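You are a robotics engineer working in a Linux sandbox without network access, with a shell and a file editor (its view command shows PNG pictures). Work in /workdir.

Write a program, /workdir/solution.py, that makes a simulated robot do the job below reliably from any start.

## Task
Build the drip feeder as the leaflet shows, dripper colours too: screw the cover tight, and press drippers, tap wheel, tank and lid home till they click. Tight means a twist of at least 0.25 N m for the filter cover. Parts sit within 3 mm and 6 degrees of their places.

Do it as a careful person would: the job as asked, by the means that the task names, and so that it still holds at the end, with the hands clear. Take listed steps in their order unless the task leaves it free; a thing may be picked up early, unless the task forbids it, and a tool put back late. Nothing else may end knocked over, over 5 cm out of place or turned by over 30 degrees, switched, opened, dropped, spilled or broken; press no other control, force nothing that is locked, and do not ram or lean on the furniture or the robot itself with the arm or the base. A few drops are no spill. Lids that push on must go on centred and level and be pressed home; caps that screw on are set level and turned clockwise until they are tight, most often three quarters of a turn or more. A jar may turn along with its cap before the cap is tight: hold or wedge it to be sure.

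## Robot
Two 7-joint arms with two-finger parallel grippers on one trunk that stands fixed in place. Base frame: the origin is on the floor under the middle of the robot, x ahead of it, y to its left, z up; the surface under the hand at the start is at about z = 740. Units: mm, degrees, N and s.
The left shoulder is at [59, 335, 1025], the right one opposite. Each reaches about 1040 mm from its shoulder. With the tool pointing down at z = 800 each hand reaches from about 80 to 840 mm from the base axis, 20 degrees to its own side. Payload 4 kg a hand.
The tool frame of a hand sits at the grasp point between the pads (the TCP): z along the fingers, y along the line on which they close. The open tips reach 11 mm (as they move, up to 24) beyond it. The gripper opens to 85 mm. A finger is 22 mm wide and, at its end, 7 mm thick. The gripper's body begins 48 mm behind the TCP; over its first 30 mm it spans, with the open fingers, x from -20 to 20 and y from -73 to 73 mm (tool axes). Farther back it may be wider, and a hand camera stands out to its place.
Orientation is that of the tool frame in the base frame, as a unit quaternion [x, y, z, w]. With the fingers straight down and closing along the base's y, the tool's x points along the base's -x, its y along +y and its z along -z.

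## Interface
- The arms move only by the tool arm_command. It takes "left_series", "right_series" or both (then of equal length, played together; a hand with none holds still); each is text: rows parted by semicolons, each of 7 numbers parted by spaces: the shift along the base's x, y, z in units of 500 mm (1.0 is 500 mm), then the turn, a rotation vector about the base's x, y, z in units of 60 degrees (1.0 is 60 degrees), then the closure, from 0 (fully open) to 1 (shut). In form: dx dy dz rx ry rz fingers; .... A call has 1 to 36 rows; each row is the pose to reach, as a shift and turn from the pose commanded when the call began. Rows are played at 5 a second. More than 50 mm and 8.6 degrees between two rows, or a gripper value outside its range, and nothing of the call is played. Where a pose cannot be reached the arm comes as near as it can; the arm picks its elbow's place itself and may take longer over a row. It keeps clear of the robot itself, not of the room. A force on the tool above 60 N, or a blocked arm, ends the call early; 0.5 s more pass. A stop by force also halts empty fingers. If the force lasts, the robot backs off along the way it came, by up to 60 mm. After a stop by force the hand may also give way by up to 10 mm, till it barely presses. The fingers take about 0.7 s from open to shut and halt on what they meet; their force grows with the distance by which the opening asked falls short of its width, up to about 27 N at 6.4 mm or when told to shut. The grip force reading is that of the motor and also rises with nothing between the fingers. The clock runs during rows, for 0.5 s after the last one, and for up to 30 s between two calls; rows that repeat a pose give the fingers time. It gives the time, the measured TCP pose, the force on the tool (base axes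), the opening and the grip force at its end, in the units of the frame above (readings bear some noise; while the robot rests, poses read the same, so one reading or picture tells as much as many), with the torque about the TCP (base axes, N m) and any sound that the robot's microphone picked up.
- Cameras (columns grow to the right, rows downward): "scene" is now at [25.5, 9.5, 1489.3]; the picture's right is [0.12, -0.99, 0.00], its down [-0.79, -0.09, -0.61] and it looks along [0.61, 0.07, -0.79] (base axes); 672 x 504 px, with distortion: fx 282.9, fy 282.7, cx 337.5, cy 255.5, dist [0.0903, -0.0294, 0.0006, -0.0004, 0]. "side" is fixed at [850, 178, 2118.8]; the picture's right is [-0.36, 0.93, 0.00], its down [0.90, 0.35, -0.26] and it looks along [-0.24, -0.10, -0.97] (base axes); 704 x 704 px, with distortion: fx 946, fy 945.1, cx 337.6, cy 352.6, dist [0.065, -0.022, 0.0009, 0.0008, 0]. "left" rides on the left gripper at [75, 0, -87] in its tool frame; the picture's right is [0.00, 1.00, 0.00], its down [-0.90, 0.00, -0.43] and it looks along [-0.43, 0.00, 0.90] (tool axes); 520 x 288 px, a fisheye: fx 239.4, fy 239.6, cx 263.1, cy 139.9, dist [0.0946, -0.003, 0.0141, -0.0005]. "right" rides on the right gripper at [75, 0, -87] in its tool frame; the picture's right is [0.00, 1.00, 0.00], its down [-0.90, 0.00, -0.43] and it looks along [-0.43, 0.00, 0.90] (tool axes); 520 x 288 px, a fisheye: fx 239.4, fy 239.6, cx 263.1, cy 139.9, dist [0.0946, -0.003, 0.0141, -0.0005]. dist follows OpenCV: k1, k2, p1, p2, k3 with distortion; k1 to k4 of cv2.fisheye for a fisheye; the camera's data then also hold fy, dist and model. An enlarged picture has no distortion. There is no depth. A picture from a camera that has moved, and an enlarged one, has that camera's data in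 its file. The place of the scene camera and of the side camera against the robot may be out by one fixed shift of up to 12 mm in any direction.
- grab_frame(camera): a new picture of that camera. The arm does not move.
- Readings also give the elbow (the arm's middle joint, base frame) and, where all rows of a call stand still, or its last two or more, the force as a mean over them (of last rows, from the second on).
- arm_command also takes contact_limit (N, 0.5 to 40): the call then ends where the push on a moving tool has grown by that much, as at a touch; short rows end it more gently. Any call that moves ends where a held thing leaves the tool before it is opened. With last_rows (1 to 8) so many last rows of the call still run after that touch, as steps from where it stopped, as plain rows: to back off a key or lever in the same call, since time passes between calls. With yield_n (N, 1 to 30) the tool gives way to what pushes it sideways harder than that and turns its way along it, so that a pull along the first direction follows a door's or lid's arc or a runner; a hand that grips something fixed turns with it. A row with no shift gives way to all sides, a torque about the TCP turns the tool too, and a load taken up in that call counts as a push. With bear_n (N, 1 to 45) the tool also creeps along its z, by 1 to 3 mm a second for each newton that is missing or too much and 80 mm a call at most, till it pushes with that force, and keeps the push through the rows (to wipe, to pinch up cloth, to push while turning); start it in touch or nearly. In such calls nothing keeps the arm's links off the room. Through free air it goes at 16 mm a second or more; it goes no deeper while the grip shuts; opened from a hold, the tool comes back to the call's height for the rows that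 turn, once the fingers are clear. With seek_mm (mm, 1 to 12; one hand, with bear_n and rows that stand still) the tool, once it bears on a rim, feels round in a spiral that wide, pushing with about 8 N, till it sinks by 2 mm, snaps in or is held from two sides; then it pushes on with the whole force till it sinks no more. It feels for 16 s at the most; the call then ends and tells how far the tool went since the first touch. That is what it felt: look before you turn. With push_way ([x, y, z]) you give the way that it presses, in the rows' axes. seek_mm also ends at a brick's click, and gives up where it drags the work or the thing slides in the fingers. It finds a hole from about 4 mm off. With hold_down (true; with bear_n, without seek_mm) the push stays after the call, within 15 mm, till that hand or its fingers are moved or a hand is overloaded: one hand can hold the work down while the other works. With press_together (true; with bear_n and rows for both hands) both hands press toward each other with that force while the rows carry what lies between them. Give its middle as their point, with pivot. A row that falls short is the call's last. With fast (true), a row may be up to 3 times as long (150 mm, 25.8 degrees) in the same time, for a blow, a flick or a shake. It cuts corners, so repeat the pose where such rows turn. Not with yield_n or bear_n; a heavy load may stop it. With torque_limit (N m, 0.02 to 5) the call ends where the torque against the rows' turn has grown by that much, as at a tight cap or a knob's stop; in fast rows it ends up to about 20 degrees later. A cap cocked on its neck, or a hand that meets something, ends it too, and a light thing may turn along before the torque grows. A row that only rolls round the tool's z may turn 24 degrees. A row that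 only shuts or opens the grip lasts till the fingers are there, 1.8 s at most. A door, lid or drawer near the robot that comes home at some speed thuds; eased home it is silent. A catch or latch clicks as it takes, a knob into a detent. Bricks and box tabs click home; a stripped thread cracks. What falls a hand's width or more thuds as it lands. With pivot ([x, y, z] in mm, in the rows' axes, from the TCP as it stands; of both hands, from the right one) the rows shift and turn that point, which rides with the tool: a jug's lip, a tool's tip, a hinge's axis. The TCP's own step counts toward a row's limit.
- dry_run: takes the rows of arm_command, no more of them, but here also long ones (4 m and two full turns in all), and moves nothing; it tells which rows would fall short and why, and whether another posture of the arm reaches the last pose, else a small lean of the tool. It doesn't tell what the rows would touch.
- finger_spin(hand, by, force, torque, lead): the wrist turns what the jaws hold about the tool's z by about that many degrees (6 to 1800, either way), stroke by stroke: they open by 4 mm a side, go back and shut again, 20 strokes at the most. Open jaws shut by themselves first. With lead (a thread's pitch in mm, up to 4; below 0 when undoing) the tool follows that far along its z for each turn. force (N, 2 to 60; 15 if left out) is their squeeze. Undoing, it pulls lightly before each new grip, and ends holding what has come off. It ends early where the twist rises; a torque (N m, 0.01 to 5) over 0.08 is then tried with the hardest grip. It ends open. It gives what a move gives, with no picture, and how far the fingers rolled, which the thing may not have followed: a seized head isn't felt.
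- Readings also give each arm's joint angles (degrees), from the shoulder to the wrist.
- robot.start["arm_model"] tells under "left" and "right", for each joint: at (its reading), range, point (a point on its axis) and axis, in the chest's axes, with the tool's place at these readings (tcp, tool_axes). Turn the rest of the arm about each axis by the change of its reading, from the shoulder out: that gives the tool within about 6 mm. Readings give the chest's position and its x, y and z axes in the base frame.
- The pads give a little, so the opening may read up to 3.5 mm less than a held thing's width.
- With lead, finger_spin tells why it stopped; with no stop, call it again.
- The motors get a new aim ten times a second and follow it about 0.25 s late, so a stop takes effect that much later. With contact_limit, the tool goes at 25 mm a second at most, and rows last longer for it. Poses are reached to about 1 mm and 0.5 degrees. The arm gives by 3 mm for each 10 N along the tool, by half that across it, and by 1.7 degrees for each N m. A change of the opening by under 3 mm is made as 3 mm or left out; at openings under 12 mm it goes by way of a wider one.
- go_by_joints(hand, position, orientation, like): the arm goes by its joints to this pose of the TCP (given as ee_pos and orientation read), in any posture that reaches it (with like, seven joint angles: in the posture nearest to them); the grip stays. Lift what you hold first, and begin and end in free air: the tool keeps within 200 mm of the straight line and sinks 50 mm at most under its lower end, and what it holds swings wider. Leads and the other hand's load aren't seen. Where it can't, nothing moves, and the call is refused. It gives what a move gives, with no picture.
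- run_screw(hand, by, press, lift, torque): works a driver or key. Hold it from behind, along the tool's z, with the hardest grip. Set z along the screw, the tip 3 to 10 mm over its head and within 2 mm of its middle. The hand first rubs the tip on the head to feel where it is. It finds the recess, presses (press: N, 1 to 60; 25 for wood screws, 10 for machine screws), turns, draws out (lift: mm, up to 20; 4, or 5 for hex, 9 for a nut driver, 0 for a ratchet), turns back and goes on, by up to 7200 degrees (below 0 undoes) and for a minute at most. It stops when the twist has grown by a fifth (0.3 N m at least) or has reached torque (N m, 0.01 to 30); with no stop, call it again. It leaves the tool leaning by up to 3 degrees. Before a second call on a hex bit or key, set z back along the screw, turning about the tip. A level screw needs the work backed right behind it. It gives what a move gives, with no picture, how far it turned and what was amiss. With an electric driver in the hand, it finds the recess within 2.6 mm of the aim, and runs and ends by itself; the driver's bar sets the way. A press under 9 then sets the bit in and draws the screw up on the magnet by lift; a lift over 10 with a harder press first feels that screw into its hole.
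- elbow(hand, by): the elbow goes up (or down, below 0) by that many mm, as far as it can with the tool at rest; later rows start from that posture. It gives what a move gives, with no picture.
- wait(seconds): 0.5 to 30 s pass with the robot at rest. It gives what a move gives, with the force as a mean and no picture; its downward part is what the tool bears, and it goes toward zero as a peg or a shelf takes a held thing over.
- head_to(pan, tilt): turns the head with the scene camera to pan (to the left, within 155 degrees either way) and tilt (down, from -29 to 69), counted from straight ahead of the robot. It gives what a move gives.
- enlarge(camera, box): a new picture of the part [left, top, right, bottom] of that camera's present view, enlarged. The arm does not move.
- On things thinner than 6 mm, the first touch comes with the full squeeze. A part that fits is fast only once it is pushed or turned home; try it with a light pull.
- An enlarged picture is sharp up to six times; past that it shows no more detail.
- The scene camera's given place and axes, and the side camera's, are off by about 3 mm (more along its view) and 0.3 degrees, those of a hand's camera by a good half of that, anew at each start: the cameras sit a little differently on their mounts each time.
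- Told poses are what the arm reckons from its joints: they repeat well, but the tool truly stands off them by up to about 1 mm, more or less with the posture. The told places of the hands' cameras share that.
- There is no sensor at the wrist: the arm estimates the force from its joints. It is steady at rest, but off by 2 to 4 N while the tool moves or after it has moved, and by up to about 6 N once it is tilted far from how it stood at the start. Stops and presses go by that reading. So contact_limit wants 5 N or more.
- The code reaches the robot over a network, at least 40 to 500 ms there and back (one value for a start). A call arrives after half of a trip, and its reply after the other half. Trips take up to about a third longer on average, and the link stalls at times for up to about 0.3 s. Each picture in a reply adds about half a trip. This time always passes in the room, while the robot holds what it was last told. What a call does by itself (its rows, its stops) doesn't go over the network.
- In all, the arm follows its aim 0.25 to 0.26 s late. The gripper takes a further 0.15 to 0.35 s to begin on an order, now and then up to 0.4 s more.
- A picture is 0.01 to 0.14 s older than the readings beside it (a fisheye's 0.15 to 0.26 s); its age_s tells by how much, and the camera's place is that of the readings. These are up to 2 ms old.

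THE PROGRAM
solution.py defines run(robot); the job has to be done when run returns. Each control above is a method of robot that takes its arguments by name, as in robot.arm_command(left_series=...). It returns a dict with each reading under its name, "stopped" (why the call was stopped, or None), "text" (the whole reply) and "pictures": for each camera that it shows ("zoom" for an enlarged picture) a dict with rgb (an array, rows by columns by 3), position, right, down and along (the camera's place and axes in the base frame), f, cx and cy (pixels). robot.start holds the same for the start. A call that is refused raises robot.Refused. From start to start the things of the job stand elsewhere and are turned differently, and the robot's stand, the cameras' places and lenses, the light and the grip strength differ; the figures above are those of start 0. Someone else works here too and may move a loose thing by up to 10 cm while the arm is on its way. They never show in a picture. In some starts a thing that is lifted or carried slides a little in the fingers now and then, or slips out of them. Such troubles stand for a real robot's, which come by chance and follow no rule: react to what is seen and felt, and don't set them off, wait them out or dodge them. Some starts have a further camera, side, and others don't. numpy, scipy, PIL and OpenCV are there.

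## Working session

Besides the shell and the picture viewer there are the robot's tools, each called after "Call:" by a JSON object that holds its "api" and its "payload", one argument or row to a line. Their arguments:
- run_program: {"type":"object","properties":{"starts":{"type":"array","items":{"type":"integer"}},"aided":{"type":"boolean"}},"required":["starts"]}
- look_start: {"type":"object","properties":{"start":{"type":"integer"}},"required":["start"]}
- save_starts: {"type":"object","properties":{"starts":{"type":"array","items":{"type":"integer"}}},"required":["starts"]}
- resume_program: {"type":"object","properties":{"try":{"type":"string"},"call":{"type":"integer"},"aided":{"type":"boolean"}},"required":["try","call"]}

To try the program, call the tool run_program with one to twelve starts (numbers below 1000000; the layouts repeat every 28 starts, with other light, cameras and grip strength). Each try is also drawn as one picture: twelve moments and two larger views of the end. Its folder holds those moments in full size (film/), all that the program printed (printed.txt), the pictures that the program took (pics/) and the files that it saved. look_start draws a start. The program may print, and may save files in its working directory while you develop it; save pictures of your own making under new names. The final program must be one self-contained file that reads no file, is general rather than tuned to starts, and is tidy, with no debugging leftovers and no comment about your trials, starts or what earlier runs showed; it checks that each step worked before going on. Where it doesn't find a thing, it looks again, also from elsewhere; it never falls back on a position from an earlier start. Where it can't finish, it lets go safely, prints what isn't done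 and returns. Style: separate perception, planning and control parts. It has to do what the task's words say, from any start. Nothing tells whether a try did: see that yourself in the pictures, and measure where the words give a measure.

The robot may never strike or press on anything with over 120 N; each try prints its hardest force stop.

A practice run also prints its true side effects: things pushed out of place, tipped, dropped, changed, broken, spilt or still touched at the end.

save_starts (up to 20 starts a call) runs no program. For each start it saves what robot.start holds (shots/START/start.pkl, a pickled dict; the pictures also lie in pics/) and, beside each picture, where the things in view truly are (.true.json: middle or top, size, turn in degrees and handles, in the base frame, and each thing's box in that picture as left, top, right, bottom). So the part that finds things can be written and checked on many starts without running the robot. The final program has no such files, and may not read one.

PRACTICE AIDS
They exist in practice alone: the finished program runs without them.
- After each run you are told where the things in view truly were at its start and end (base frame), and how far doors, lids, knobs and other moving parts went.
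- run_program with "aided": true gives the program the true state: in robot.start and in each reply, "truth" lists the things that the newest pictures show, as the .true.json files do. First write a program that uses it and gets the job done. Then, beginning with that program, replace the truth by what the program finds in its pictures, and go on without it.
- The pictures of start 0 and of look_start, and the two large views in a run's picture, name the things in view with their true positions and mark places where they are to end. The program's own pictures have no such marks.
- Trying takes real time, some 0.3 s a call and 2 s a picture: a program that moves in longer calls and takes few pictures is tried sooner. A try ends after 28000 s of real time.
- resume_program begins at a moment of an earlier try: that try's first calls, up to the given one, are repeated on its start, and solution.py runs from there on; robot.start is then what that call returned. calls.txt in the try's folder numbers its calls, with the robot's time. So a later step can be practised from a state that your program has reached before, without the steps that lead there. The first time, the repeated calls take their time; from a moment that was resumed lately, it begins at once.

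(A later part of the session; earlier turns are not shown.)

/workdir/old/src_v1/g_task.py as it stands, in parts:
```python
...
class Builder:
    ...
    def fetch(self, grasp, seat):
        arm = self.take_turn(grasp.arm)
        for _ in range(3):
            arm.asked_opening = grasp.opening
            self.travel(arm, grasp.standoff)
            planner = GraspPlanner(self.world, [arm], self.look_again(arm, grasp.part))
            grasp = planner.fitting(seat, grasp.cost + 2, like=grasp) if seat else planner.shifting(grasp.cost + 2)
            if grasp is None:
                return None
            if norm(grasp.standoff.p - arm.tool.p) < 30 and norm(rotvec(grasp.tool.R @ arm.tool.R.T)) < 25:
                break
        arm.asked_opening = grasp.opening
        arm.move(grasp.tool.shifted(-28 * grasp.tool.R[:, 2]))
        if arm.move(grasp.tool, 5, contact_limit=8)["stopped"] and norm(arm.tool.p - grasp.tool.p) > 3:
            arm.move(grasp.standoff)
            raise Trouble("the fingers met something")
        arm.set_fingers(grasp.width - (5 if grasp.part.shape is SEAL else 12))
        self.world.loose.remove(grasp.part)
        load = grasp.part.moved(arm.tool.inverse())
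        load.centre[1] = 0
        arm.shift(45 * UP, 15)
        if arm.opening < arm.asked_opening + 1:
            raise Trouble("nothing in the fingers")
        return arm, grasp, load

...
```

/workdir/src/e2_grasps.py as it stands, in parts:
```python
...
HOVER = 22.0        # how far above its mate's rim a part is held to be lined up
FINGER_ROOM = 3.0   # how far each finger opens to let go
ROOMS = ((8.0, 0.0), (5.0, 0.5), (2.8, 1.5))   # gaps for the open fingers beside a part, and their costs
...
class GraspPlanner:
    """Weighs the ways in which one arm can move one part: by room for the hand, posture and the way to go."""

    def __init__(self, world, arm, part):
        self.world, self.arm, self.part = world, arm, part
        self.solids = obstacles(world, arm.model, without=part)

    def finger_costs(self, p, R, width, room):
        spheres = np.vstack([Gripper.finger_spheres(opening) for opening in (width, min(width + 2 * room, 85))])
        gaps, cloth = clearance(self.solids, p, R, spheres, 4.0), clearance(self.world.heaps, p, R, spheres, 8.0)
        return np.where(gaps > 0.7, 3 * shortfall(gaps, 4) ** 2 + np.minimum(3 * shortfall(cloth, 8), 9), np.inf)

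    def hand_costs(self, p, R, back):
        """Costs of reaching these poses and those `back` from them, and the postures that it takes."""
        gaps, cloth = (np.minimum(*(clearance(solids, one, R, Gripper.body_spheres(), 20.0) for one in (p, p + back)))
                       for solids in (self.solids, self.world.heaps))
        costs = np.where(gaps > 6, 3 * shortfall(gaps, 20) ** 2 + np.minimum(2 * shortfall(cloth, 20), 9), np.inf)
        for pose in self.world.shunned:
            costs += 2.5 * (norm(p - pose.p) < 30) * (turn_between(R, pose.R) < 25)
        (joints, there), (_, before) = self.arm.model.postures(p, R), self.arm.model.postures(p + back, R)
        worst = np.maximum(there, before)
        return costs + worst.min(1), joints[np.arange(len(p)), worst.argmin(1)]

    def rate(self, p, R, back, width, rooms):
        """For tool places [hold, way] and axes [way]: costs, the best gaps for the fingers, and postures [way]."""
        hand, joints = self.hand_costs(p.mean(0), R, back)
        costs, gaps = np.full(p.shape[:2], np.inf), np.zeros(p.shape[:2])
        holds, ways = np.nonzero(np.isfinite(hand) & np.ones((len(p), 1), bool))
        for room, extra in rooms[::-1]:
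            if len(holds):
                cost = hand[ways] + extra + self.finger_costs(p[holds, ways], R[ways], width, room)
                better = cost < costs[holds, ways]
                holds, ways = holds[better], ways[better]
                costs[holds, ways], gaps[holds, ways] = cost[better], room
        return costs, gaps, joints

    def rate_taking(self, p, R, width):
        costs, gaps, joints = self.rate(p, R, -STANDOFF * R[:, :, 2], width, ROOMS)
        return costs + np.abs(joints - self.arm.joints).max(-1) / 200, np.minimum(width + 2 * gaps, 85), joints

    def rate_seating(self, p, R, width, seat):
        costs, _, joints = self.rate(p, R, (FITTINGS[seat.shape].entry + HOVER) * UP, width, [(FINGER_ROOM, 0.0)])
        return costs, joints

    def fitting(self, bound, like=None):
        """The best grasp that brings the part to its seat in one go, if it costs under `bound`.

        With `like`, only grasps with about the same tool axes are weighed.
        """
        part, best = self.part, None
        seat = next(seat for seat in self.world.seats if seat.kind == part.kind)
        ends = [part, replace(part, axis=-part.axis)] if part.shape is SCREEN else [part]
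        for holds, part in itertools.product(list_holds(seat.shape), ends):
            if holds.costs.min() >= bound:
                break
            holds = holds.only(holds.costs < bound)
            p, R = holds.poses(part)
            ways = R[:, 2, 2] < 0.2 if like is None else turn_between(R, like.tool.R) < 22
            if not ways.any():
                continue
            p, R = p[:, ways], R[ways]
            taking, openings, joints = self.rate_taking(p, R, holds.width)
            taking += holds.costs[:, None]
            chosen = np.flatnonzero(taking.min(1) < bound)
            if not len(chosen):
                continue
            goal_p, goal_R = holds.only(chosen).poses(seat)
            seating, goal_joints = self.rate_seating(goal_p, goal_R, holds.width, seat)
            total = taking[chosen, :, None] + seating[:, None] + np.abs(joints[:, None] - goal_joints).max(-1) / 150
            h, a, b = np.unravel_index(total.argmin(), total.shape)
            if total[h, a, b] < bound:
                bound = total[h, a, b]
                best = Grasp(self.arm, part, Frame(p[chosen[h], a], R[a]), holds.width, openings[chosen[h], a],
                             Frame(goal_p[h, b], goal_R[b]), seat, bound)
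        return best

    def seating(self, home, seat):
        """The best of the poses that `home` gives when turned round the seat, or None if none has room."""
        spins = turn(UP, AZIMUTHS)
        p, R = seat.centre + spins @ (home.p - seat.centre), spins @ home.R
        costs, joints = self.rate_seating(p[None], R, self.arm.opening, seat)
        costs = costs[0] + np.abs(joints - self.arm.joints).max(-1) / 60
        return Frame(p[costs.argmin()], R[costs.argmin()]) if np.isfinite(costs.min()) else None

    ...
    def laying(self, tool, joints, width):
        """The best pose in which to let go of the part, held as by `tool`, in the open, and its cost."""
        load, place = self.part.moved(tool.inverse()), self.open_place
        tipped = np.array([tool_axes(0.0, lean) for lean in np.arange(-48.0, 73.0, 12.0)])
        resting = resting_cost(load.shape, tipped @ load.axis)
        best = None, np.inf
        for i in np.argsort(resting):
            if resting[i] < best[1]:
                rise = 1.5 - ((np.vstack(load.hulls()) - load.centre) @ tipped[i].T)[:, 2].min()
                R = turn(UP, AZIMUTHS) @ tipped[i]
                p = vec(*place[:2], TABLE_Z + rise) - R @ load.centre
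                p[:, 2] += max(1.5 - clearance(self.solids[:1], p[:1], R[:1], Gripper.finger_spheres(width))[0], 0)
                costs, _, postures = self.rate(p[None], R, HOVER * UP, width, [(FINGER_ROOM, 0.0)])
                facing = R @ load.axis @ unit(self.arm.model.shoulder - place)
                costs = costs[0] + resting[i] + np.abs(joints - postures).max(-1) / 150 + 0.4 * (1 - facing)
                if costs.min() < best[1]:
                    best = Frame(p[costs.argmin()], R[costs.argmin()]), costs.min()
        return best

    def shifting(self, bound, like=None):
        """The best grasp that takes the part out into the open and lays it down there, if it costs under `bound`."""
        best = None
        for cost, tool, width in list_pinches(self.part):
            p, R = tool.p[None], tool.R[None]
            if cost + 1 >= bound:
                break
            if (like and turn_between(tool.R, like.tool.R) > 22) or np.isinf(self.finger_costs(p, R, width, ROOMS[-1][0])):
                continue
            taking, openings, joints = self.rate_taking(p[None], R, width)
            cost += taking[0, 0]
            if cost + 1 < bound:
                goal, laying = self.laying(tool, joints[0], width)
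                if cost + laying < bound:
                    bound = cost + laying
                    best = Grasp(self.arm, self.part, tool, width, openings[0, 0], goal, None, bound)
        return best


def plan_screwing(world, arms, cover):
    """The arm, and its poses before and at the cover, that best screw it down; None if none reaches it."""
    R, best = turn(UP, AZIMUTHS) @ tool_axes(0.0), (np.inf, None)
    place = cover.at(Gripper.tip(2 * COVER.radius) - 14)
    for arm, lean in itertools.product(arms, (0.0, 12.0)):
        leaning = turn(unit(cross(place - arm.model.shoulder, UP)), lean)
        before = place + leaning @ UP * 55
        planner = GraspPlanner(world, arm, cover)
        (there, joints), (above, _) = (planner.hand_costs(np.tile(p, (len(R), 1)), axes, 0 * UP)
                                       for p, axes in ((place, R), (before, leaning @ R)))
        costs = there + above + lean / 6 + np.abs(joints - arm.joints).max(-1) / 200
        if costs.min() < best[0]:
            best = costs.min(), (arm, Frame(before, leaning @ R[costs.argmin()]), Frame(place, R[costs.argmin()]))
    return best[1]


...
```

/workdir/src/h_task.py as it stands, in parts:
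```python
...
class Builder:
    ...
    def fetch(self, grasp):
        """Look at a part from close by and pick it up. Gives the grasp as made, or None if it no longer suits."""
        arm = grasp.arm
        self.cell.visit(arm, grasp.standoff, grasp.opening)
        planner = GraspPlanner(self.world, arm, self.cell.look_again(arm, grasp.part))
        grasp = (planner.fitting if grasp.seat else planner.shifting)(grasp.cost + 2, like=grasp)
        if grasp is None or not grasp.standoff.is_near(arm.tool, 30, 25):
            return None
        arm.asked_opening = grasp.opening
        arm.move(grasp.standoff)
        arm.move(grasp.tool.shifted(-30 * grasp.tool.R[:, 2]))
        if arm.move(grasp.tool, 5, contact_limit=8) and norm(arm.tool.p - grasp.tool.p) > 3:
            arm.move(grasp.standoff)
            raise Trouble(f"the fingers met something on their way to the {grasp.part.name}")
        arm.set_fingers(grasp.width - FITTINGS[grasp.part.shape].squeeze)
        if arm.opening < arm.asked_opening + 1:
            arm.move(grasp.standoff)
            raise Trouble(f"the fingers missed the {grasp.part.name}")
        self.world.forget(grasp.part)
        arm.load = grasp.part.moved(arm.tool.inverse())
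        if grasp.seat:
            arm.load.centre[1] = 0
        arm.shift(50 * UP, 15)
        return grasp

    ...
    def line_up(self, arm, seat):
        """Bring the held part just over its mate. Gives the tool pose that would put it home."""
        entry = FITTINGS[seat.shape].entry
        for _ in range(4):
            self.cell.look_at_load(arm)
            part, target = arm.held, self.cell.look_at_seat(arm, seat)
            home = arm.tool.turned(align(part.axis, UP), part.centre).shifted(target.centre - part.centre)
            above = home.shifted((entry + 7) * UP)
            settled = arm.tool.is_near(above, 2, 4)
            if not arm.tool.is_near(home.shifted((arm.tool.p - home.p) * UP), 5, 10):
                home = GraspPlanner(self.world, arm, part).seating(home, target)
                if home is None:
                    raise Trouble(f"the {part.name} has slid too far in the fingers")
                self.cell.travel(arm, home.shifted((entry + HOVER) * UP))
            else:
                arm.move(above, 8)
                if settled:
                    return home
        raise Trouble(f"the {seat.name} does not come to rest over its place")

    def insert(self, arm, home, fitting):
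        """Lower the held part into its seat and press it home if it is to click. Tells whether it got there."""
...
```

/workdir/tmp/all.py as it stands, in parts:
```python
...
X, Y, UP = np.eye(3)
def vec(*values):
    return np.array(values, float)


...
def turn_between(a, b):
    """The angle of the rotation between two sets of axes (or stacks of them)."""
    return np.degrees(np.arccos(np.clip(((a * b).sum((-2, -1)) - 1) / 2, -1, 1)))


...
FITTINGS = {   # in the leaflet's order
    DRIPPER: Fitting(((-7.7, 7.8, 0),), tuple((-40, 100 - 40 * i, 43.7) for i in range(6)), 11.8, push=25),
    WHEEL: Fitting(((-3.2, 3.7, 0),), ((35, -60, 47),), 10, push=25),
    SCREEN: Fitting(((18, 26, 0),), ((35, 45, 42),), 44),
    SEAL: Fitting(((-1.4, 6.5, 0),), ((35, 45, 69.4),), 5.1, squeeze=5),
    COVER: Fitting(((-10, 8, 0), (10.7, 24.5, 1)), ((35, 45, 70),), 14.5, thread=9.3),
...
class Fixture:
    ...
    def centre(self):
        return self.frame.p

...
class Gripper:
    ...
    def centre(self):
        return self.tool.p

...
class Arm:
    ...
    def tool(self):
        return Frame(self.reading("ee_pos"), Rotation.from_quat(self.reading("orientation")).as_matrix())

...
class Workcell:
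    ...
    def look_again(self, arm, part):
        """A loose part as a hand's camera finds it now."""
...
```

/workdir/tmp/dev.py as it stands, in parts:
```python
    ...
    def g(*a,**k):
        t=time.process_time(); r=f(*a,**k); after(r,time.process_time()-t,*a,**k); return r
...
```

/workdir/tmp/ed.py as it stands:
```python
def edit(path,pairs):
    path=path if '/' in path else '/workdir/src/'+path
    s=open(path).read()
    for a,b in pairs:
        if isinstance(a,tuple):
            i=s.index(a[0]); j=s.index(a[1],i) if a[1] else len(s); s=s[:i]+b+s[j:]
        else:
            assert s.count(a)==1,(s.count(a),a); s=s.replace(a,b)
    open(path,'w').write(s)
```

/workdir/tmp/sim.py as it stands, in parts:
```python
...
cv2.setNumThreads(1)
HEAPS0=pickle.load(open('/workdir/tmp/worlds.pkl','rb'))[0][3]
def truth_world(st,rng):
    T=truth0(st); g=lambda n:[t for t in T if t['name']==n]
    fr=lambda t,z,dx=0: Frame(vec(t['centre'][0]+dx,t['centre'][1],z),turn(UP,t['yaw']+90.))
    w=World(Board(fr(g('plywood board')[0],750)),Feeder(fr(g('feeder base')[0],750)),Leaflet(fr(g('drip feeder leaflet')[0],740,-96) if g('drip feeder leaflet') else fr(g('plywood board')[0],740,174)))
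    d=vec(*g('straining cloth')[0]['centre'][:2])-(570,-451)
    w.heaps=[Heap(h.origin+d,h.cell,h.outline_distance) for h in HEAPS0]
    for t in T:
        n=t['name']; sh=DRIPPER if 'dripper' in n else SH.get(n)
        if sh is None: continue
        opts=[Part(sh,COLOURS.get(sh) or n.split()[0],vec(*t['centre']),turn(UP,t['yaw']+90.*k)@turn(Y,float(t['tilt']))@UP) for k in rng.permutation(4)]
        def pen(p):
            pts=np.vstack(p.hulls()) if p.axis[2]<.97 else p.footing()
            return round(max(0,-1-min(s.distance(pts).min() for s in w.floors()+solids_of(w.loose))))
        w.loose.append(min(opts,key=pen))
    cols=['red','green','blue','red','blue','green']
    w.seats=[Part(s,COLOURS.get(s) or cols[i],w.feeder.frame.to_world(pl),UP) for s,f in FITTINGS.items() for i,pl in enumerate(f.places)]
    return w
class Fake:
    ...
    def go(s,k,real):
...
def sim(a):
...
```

```bash
cd /workdir && python3 - <<'E'
import sys; sys.path.insert(0,'/workdir/tmp')
from ed import edit
edit('/workdir/tmp/sim.py',[("d=vec(*g('straining cloth')[0]['centre'][:2])-(570,-451)","d=w.board.centre[:2]-(590,60)")])
edit('e2_grasps.py',[
('''    """Weighs the ways in which one arm can move one part: by room for the hand, posture and the way to go."""

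    def __init__(self, world, arm, part):
        self.world, self.arm, self.part = world, arm, part
''','''    """Weighs the ways in which one arm can move one part: by room for the hand, posture and the way to go.

    With `close`, the hand is at the part already and is to turn only a little.
    """

    def __init__(self, world, arm, part, close=False):
        self.world, self.arm, self.part, self.close = world, arm, part, close
'''),
('''    def hand_costs(self, p, R, back):
        """Costs of reaching these poses and those `back` from them, and the postures that it takes."""
''','''    def hand_costs(self, p, R, back, first):
        """Costs of reaching these poses and those `back` from them, and the postures that it takes.

        `first` tells that they are the next poses that the arm goes to.
        """
'''),
('''        worst = np.maximum(there, before)
''','''        worst = np.maximum(there, before) + first * np.abs(joints - self.arm.joints).max(-1) / (40 if self.close else 200)
'''),
('def rate(self, p, R, back, width, rooms):','def rate(self, p, R, back, width, rooms, first=False):'),
('self.hand_costs(p.mean(0), R, back)','self.hand_costs(p.mean(0), R, back, first)'),
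('''width, ROOMS)
        return costs + np.abs(joints - self.arm.joints).max(-1) / 200, np.minimum''','''width, ROOMS, first=True)
        return costs, np.minimum'''),
('''    def rate_seating(self, p, R, width, seat):
        costs, _, joints = self.rate(p, R, (FITTINGS[seat.shape].entry + HOVER) * UP, width, [(FINGER_ROOM, 0.0)])
        return costs, joints
''','''    def rate_leaving(self, p, R, rise, width, first=False):
        costs, _, joints = self.rate(p, R, (rise + HOVER) * UP, width, [(FINGER_ROOM, 0.0)], first)
        return costs, joints

    def suits(self, R):
        """Which of these tool axes are worth weighing."""
        return turn_between(R, self.arm.tool.R) < 22 if self.close else R[..., 2, 2] < 0.2
'''),
(('    def fitting(self, bound, like=None):','        part, best = self.part, None'),'''    def fitting(self, bound):
        """The best grasp that brings the part to its seat in one go, if it costs under `bound`."""
'''),
("ways = R[:, 2, 2] < 0.2 if like is None else turn_between(R, like.tool.R) < 22","ways = self.suits(R)"),
("self.rate_seating(goal_p, goal_R, holds.width, seat)","self.rate_leaving(goal_p, goal_R, FITTINGS[seat.shape].entry, holds.width)"),
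('''        costs, joints = self.rate_seating(p[None], R, self.arm.opening, seat)
        costs = costs[0] + np.abs(joints - self.arm.joints).max(-1) / 60
''','''        costs, _ = self.rate_leaving(p[None], R, FITTINGS[seat.shape].entry, self.arm.opening, first=True)
'''),
("costs, _, postures = self.rate(p[None], R, HOVER * UP, width, [(FINGER_ROOM, 0.0)])","costs, postures = self.rate_leaving(p[None], R, 0, width)"),
("def shifting(self, bound, like=None):","def shifting(self, bound):"),
("if (like and turn_between(tool.R, like.tool.R) > 22) or np.isinf","if not self.suits(tool.R) or np.isinf"),
('''        (there, joints), (above, _) = (planner.hand_costs(np.tile(p, (len(R), 1)), axes, 0 * UP)
                                       for p, axes in ((place, R), (before, leaning @ R)))
        costs = there + above + lean / 6 + np.abs(joints - arm.joints).max(-1) / 200
''','''        costs = lean / 6 + sum(planner.hand_costs(np.tile(p, (len(R), 1)), axes, 0 * UP, True)[0]
                               for p, axes in ((place, R), (before, leaning @ R)))
'''),
])
edit('h_task.py',[
('self.cell.look_again(arm, grasp.part))','self.cell.look_again(arm, grasp.part), close=True)'),
('(grasp.cost + 2, like=grasp)','(grasp.cost + 2)'),
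('GraspPlanner(self.world, arm, part).seating','GraspPlanner(self.world, arm, part, close=True).seating')])
E
export OMP_NUM_THREADS=1 OPENBLAS_NUM_THREADS=1; (python3 tmp/sim.py 0 > tmp/sim0.txt 2>&1 &) ; sleep 570; cat tmp/sim0.txt
```

```text
(no output)
```

```bash
cd /workdir; cat tmp/sim0.txt | head -50; pgrep -af sim.py; ls -la src tmp/*.py; wc -l src/*
```

```text
-rw-r--r-- 1 agent agent 105828 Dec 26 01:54 tmp/all.py
-rw-r--r-- 1 agent agent    732 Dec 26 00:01 tmp/cam.py
-rw-r--r-- 1 agent agent   2355 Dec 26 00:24 tmp/col.py
-rw-r--r-- 1 agent agent   3000 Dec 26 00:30 tmp/collect.py
-rw-r--r-- 1 agent agent    226 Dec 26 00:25 tmp/data.py
-rw-r--r-- 1 agent agent   6175 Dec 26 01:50 tmp/dev.py
-rw-r--r-- 1 agent agent    347 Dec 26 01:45 tmp/ed.py
-rw-r--r-- 1 agent agent   2861 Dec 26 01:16 tmp/lib.py
-rw-r--r-- 1 agent agent   1410 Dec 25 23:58 tmp/lib0.py
-rw-r--r-- 1 agent agent    584 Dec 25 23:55 tmp/mont.py
-rw-r--r-- 1 agent agent   1036 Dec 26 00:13 tmp/rect.py
-rw-r--r-- 1 agent agent   5110 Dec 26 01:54 tmp/sim.py
-rw-r--r-- 1 agent agent    512 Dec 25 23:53 tmp/t1.py
-rw-r--r-- 1 agent agent   1023 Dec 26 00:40 tmp/t10.py
-rw-r--r-- 1 agent agent   1155 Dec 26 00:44 tmp/t11.py
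-rw-r--r-- 1 agent agent   2046 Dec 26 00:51 tmp/t12.py
-rw-r--r-- 1 agent agent   1181 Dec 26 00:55 tmp/t13.py
-rw-r--r-- 1 agent agent    643 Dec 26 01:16 tmp/t14.py
-rw-r--r-- 1 agent agent    669 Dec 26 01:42 tmp/t15.py
-rw-r--r-- 1 agent agent   1123 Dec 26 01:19 tmp/t16.py
-rw-r--r-- 1 agent agent    898 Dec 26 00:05 tmp/t2.py
-rw-r--r-- 1 agent agent   1896 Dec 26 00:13 tmp/t3.py
-rw-r--r-- 1 agent agent   1003 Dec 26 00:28 tmp/t4.py
-rw-r--r-- 1 agent agent   3648 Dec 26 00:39 tmp/t5.py
-rw-r--r-- 1 agent agent    211 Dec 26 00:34 tmp/t6.py
-rw-r--r-- 1 agent agent   1274 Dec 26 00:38 tmp/t7.py
-rw-r--r-- 1 agent agent   1375 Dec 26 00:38 tmp/t8.py
-rw-r--r-- 1 agent agent   2044 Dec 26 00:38 tmp/t9.py

src:
total 128
drwxr-xr-x 2 agent agent  4096 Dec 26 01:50 .
drwxr-xr-x 9 agent agent  4096 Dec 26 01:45 ..
-rw-r--r-- 1 agent agent  3833 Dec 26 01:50 a_geometry.py
-rw-r--r-- 1 agent agent 22058 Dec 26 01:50 b_models.py
-rw-r--r-- 1 agent agent 25666 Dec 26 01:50 c_perception.py
-rw-r--r-- 1 agent agent  5646 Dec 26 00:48 d_kinematics.py
-rw-r--r-- 1 agent agent  7541 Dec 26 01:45 e1_paths.py
-rw-r--r-- 1 agent agent 14179 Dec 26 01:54 e2_grasps.py
-rw-r--r-- 1 agent agent  7223 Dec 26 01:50 f_control.py
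-rw-r--r-- 1 agent agent  9845 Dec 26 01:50 g_cell.py
-rw-r--r-- 1 agent agent  9837 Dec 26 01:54 h_task.py
   126 src/a_geometry.py
   471 src/b_models.py
   479 src/c_perception.py
   105 src/d_kinematics.py
   152 src/e1_paths.py
   263 src/e2_grasps.py
   161 src/f_control.py
   195 src/g_cell.py
   215 src/h_task.py
  2167 total
```

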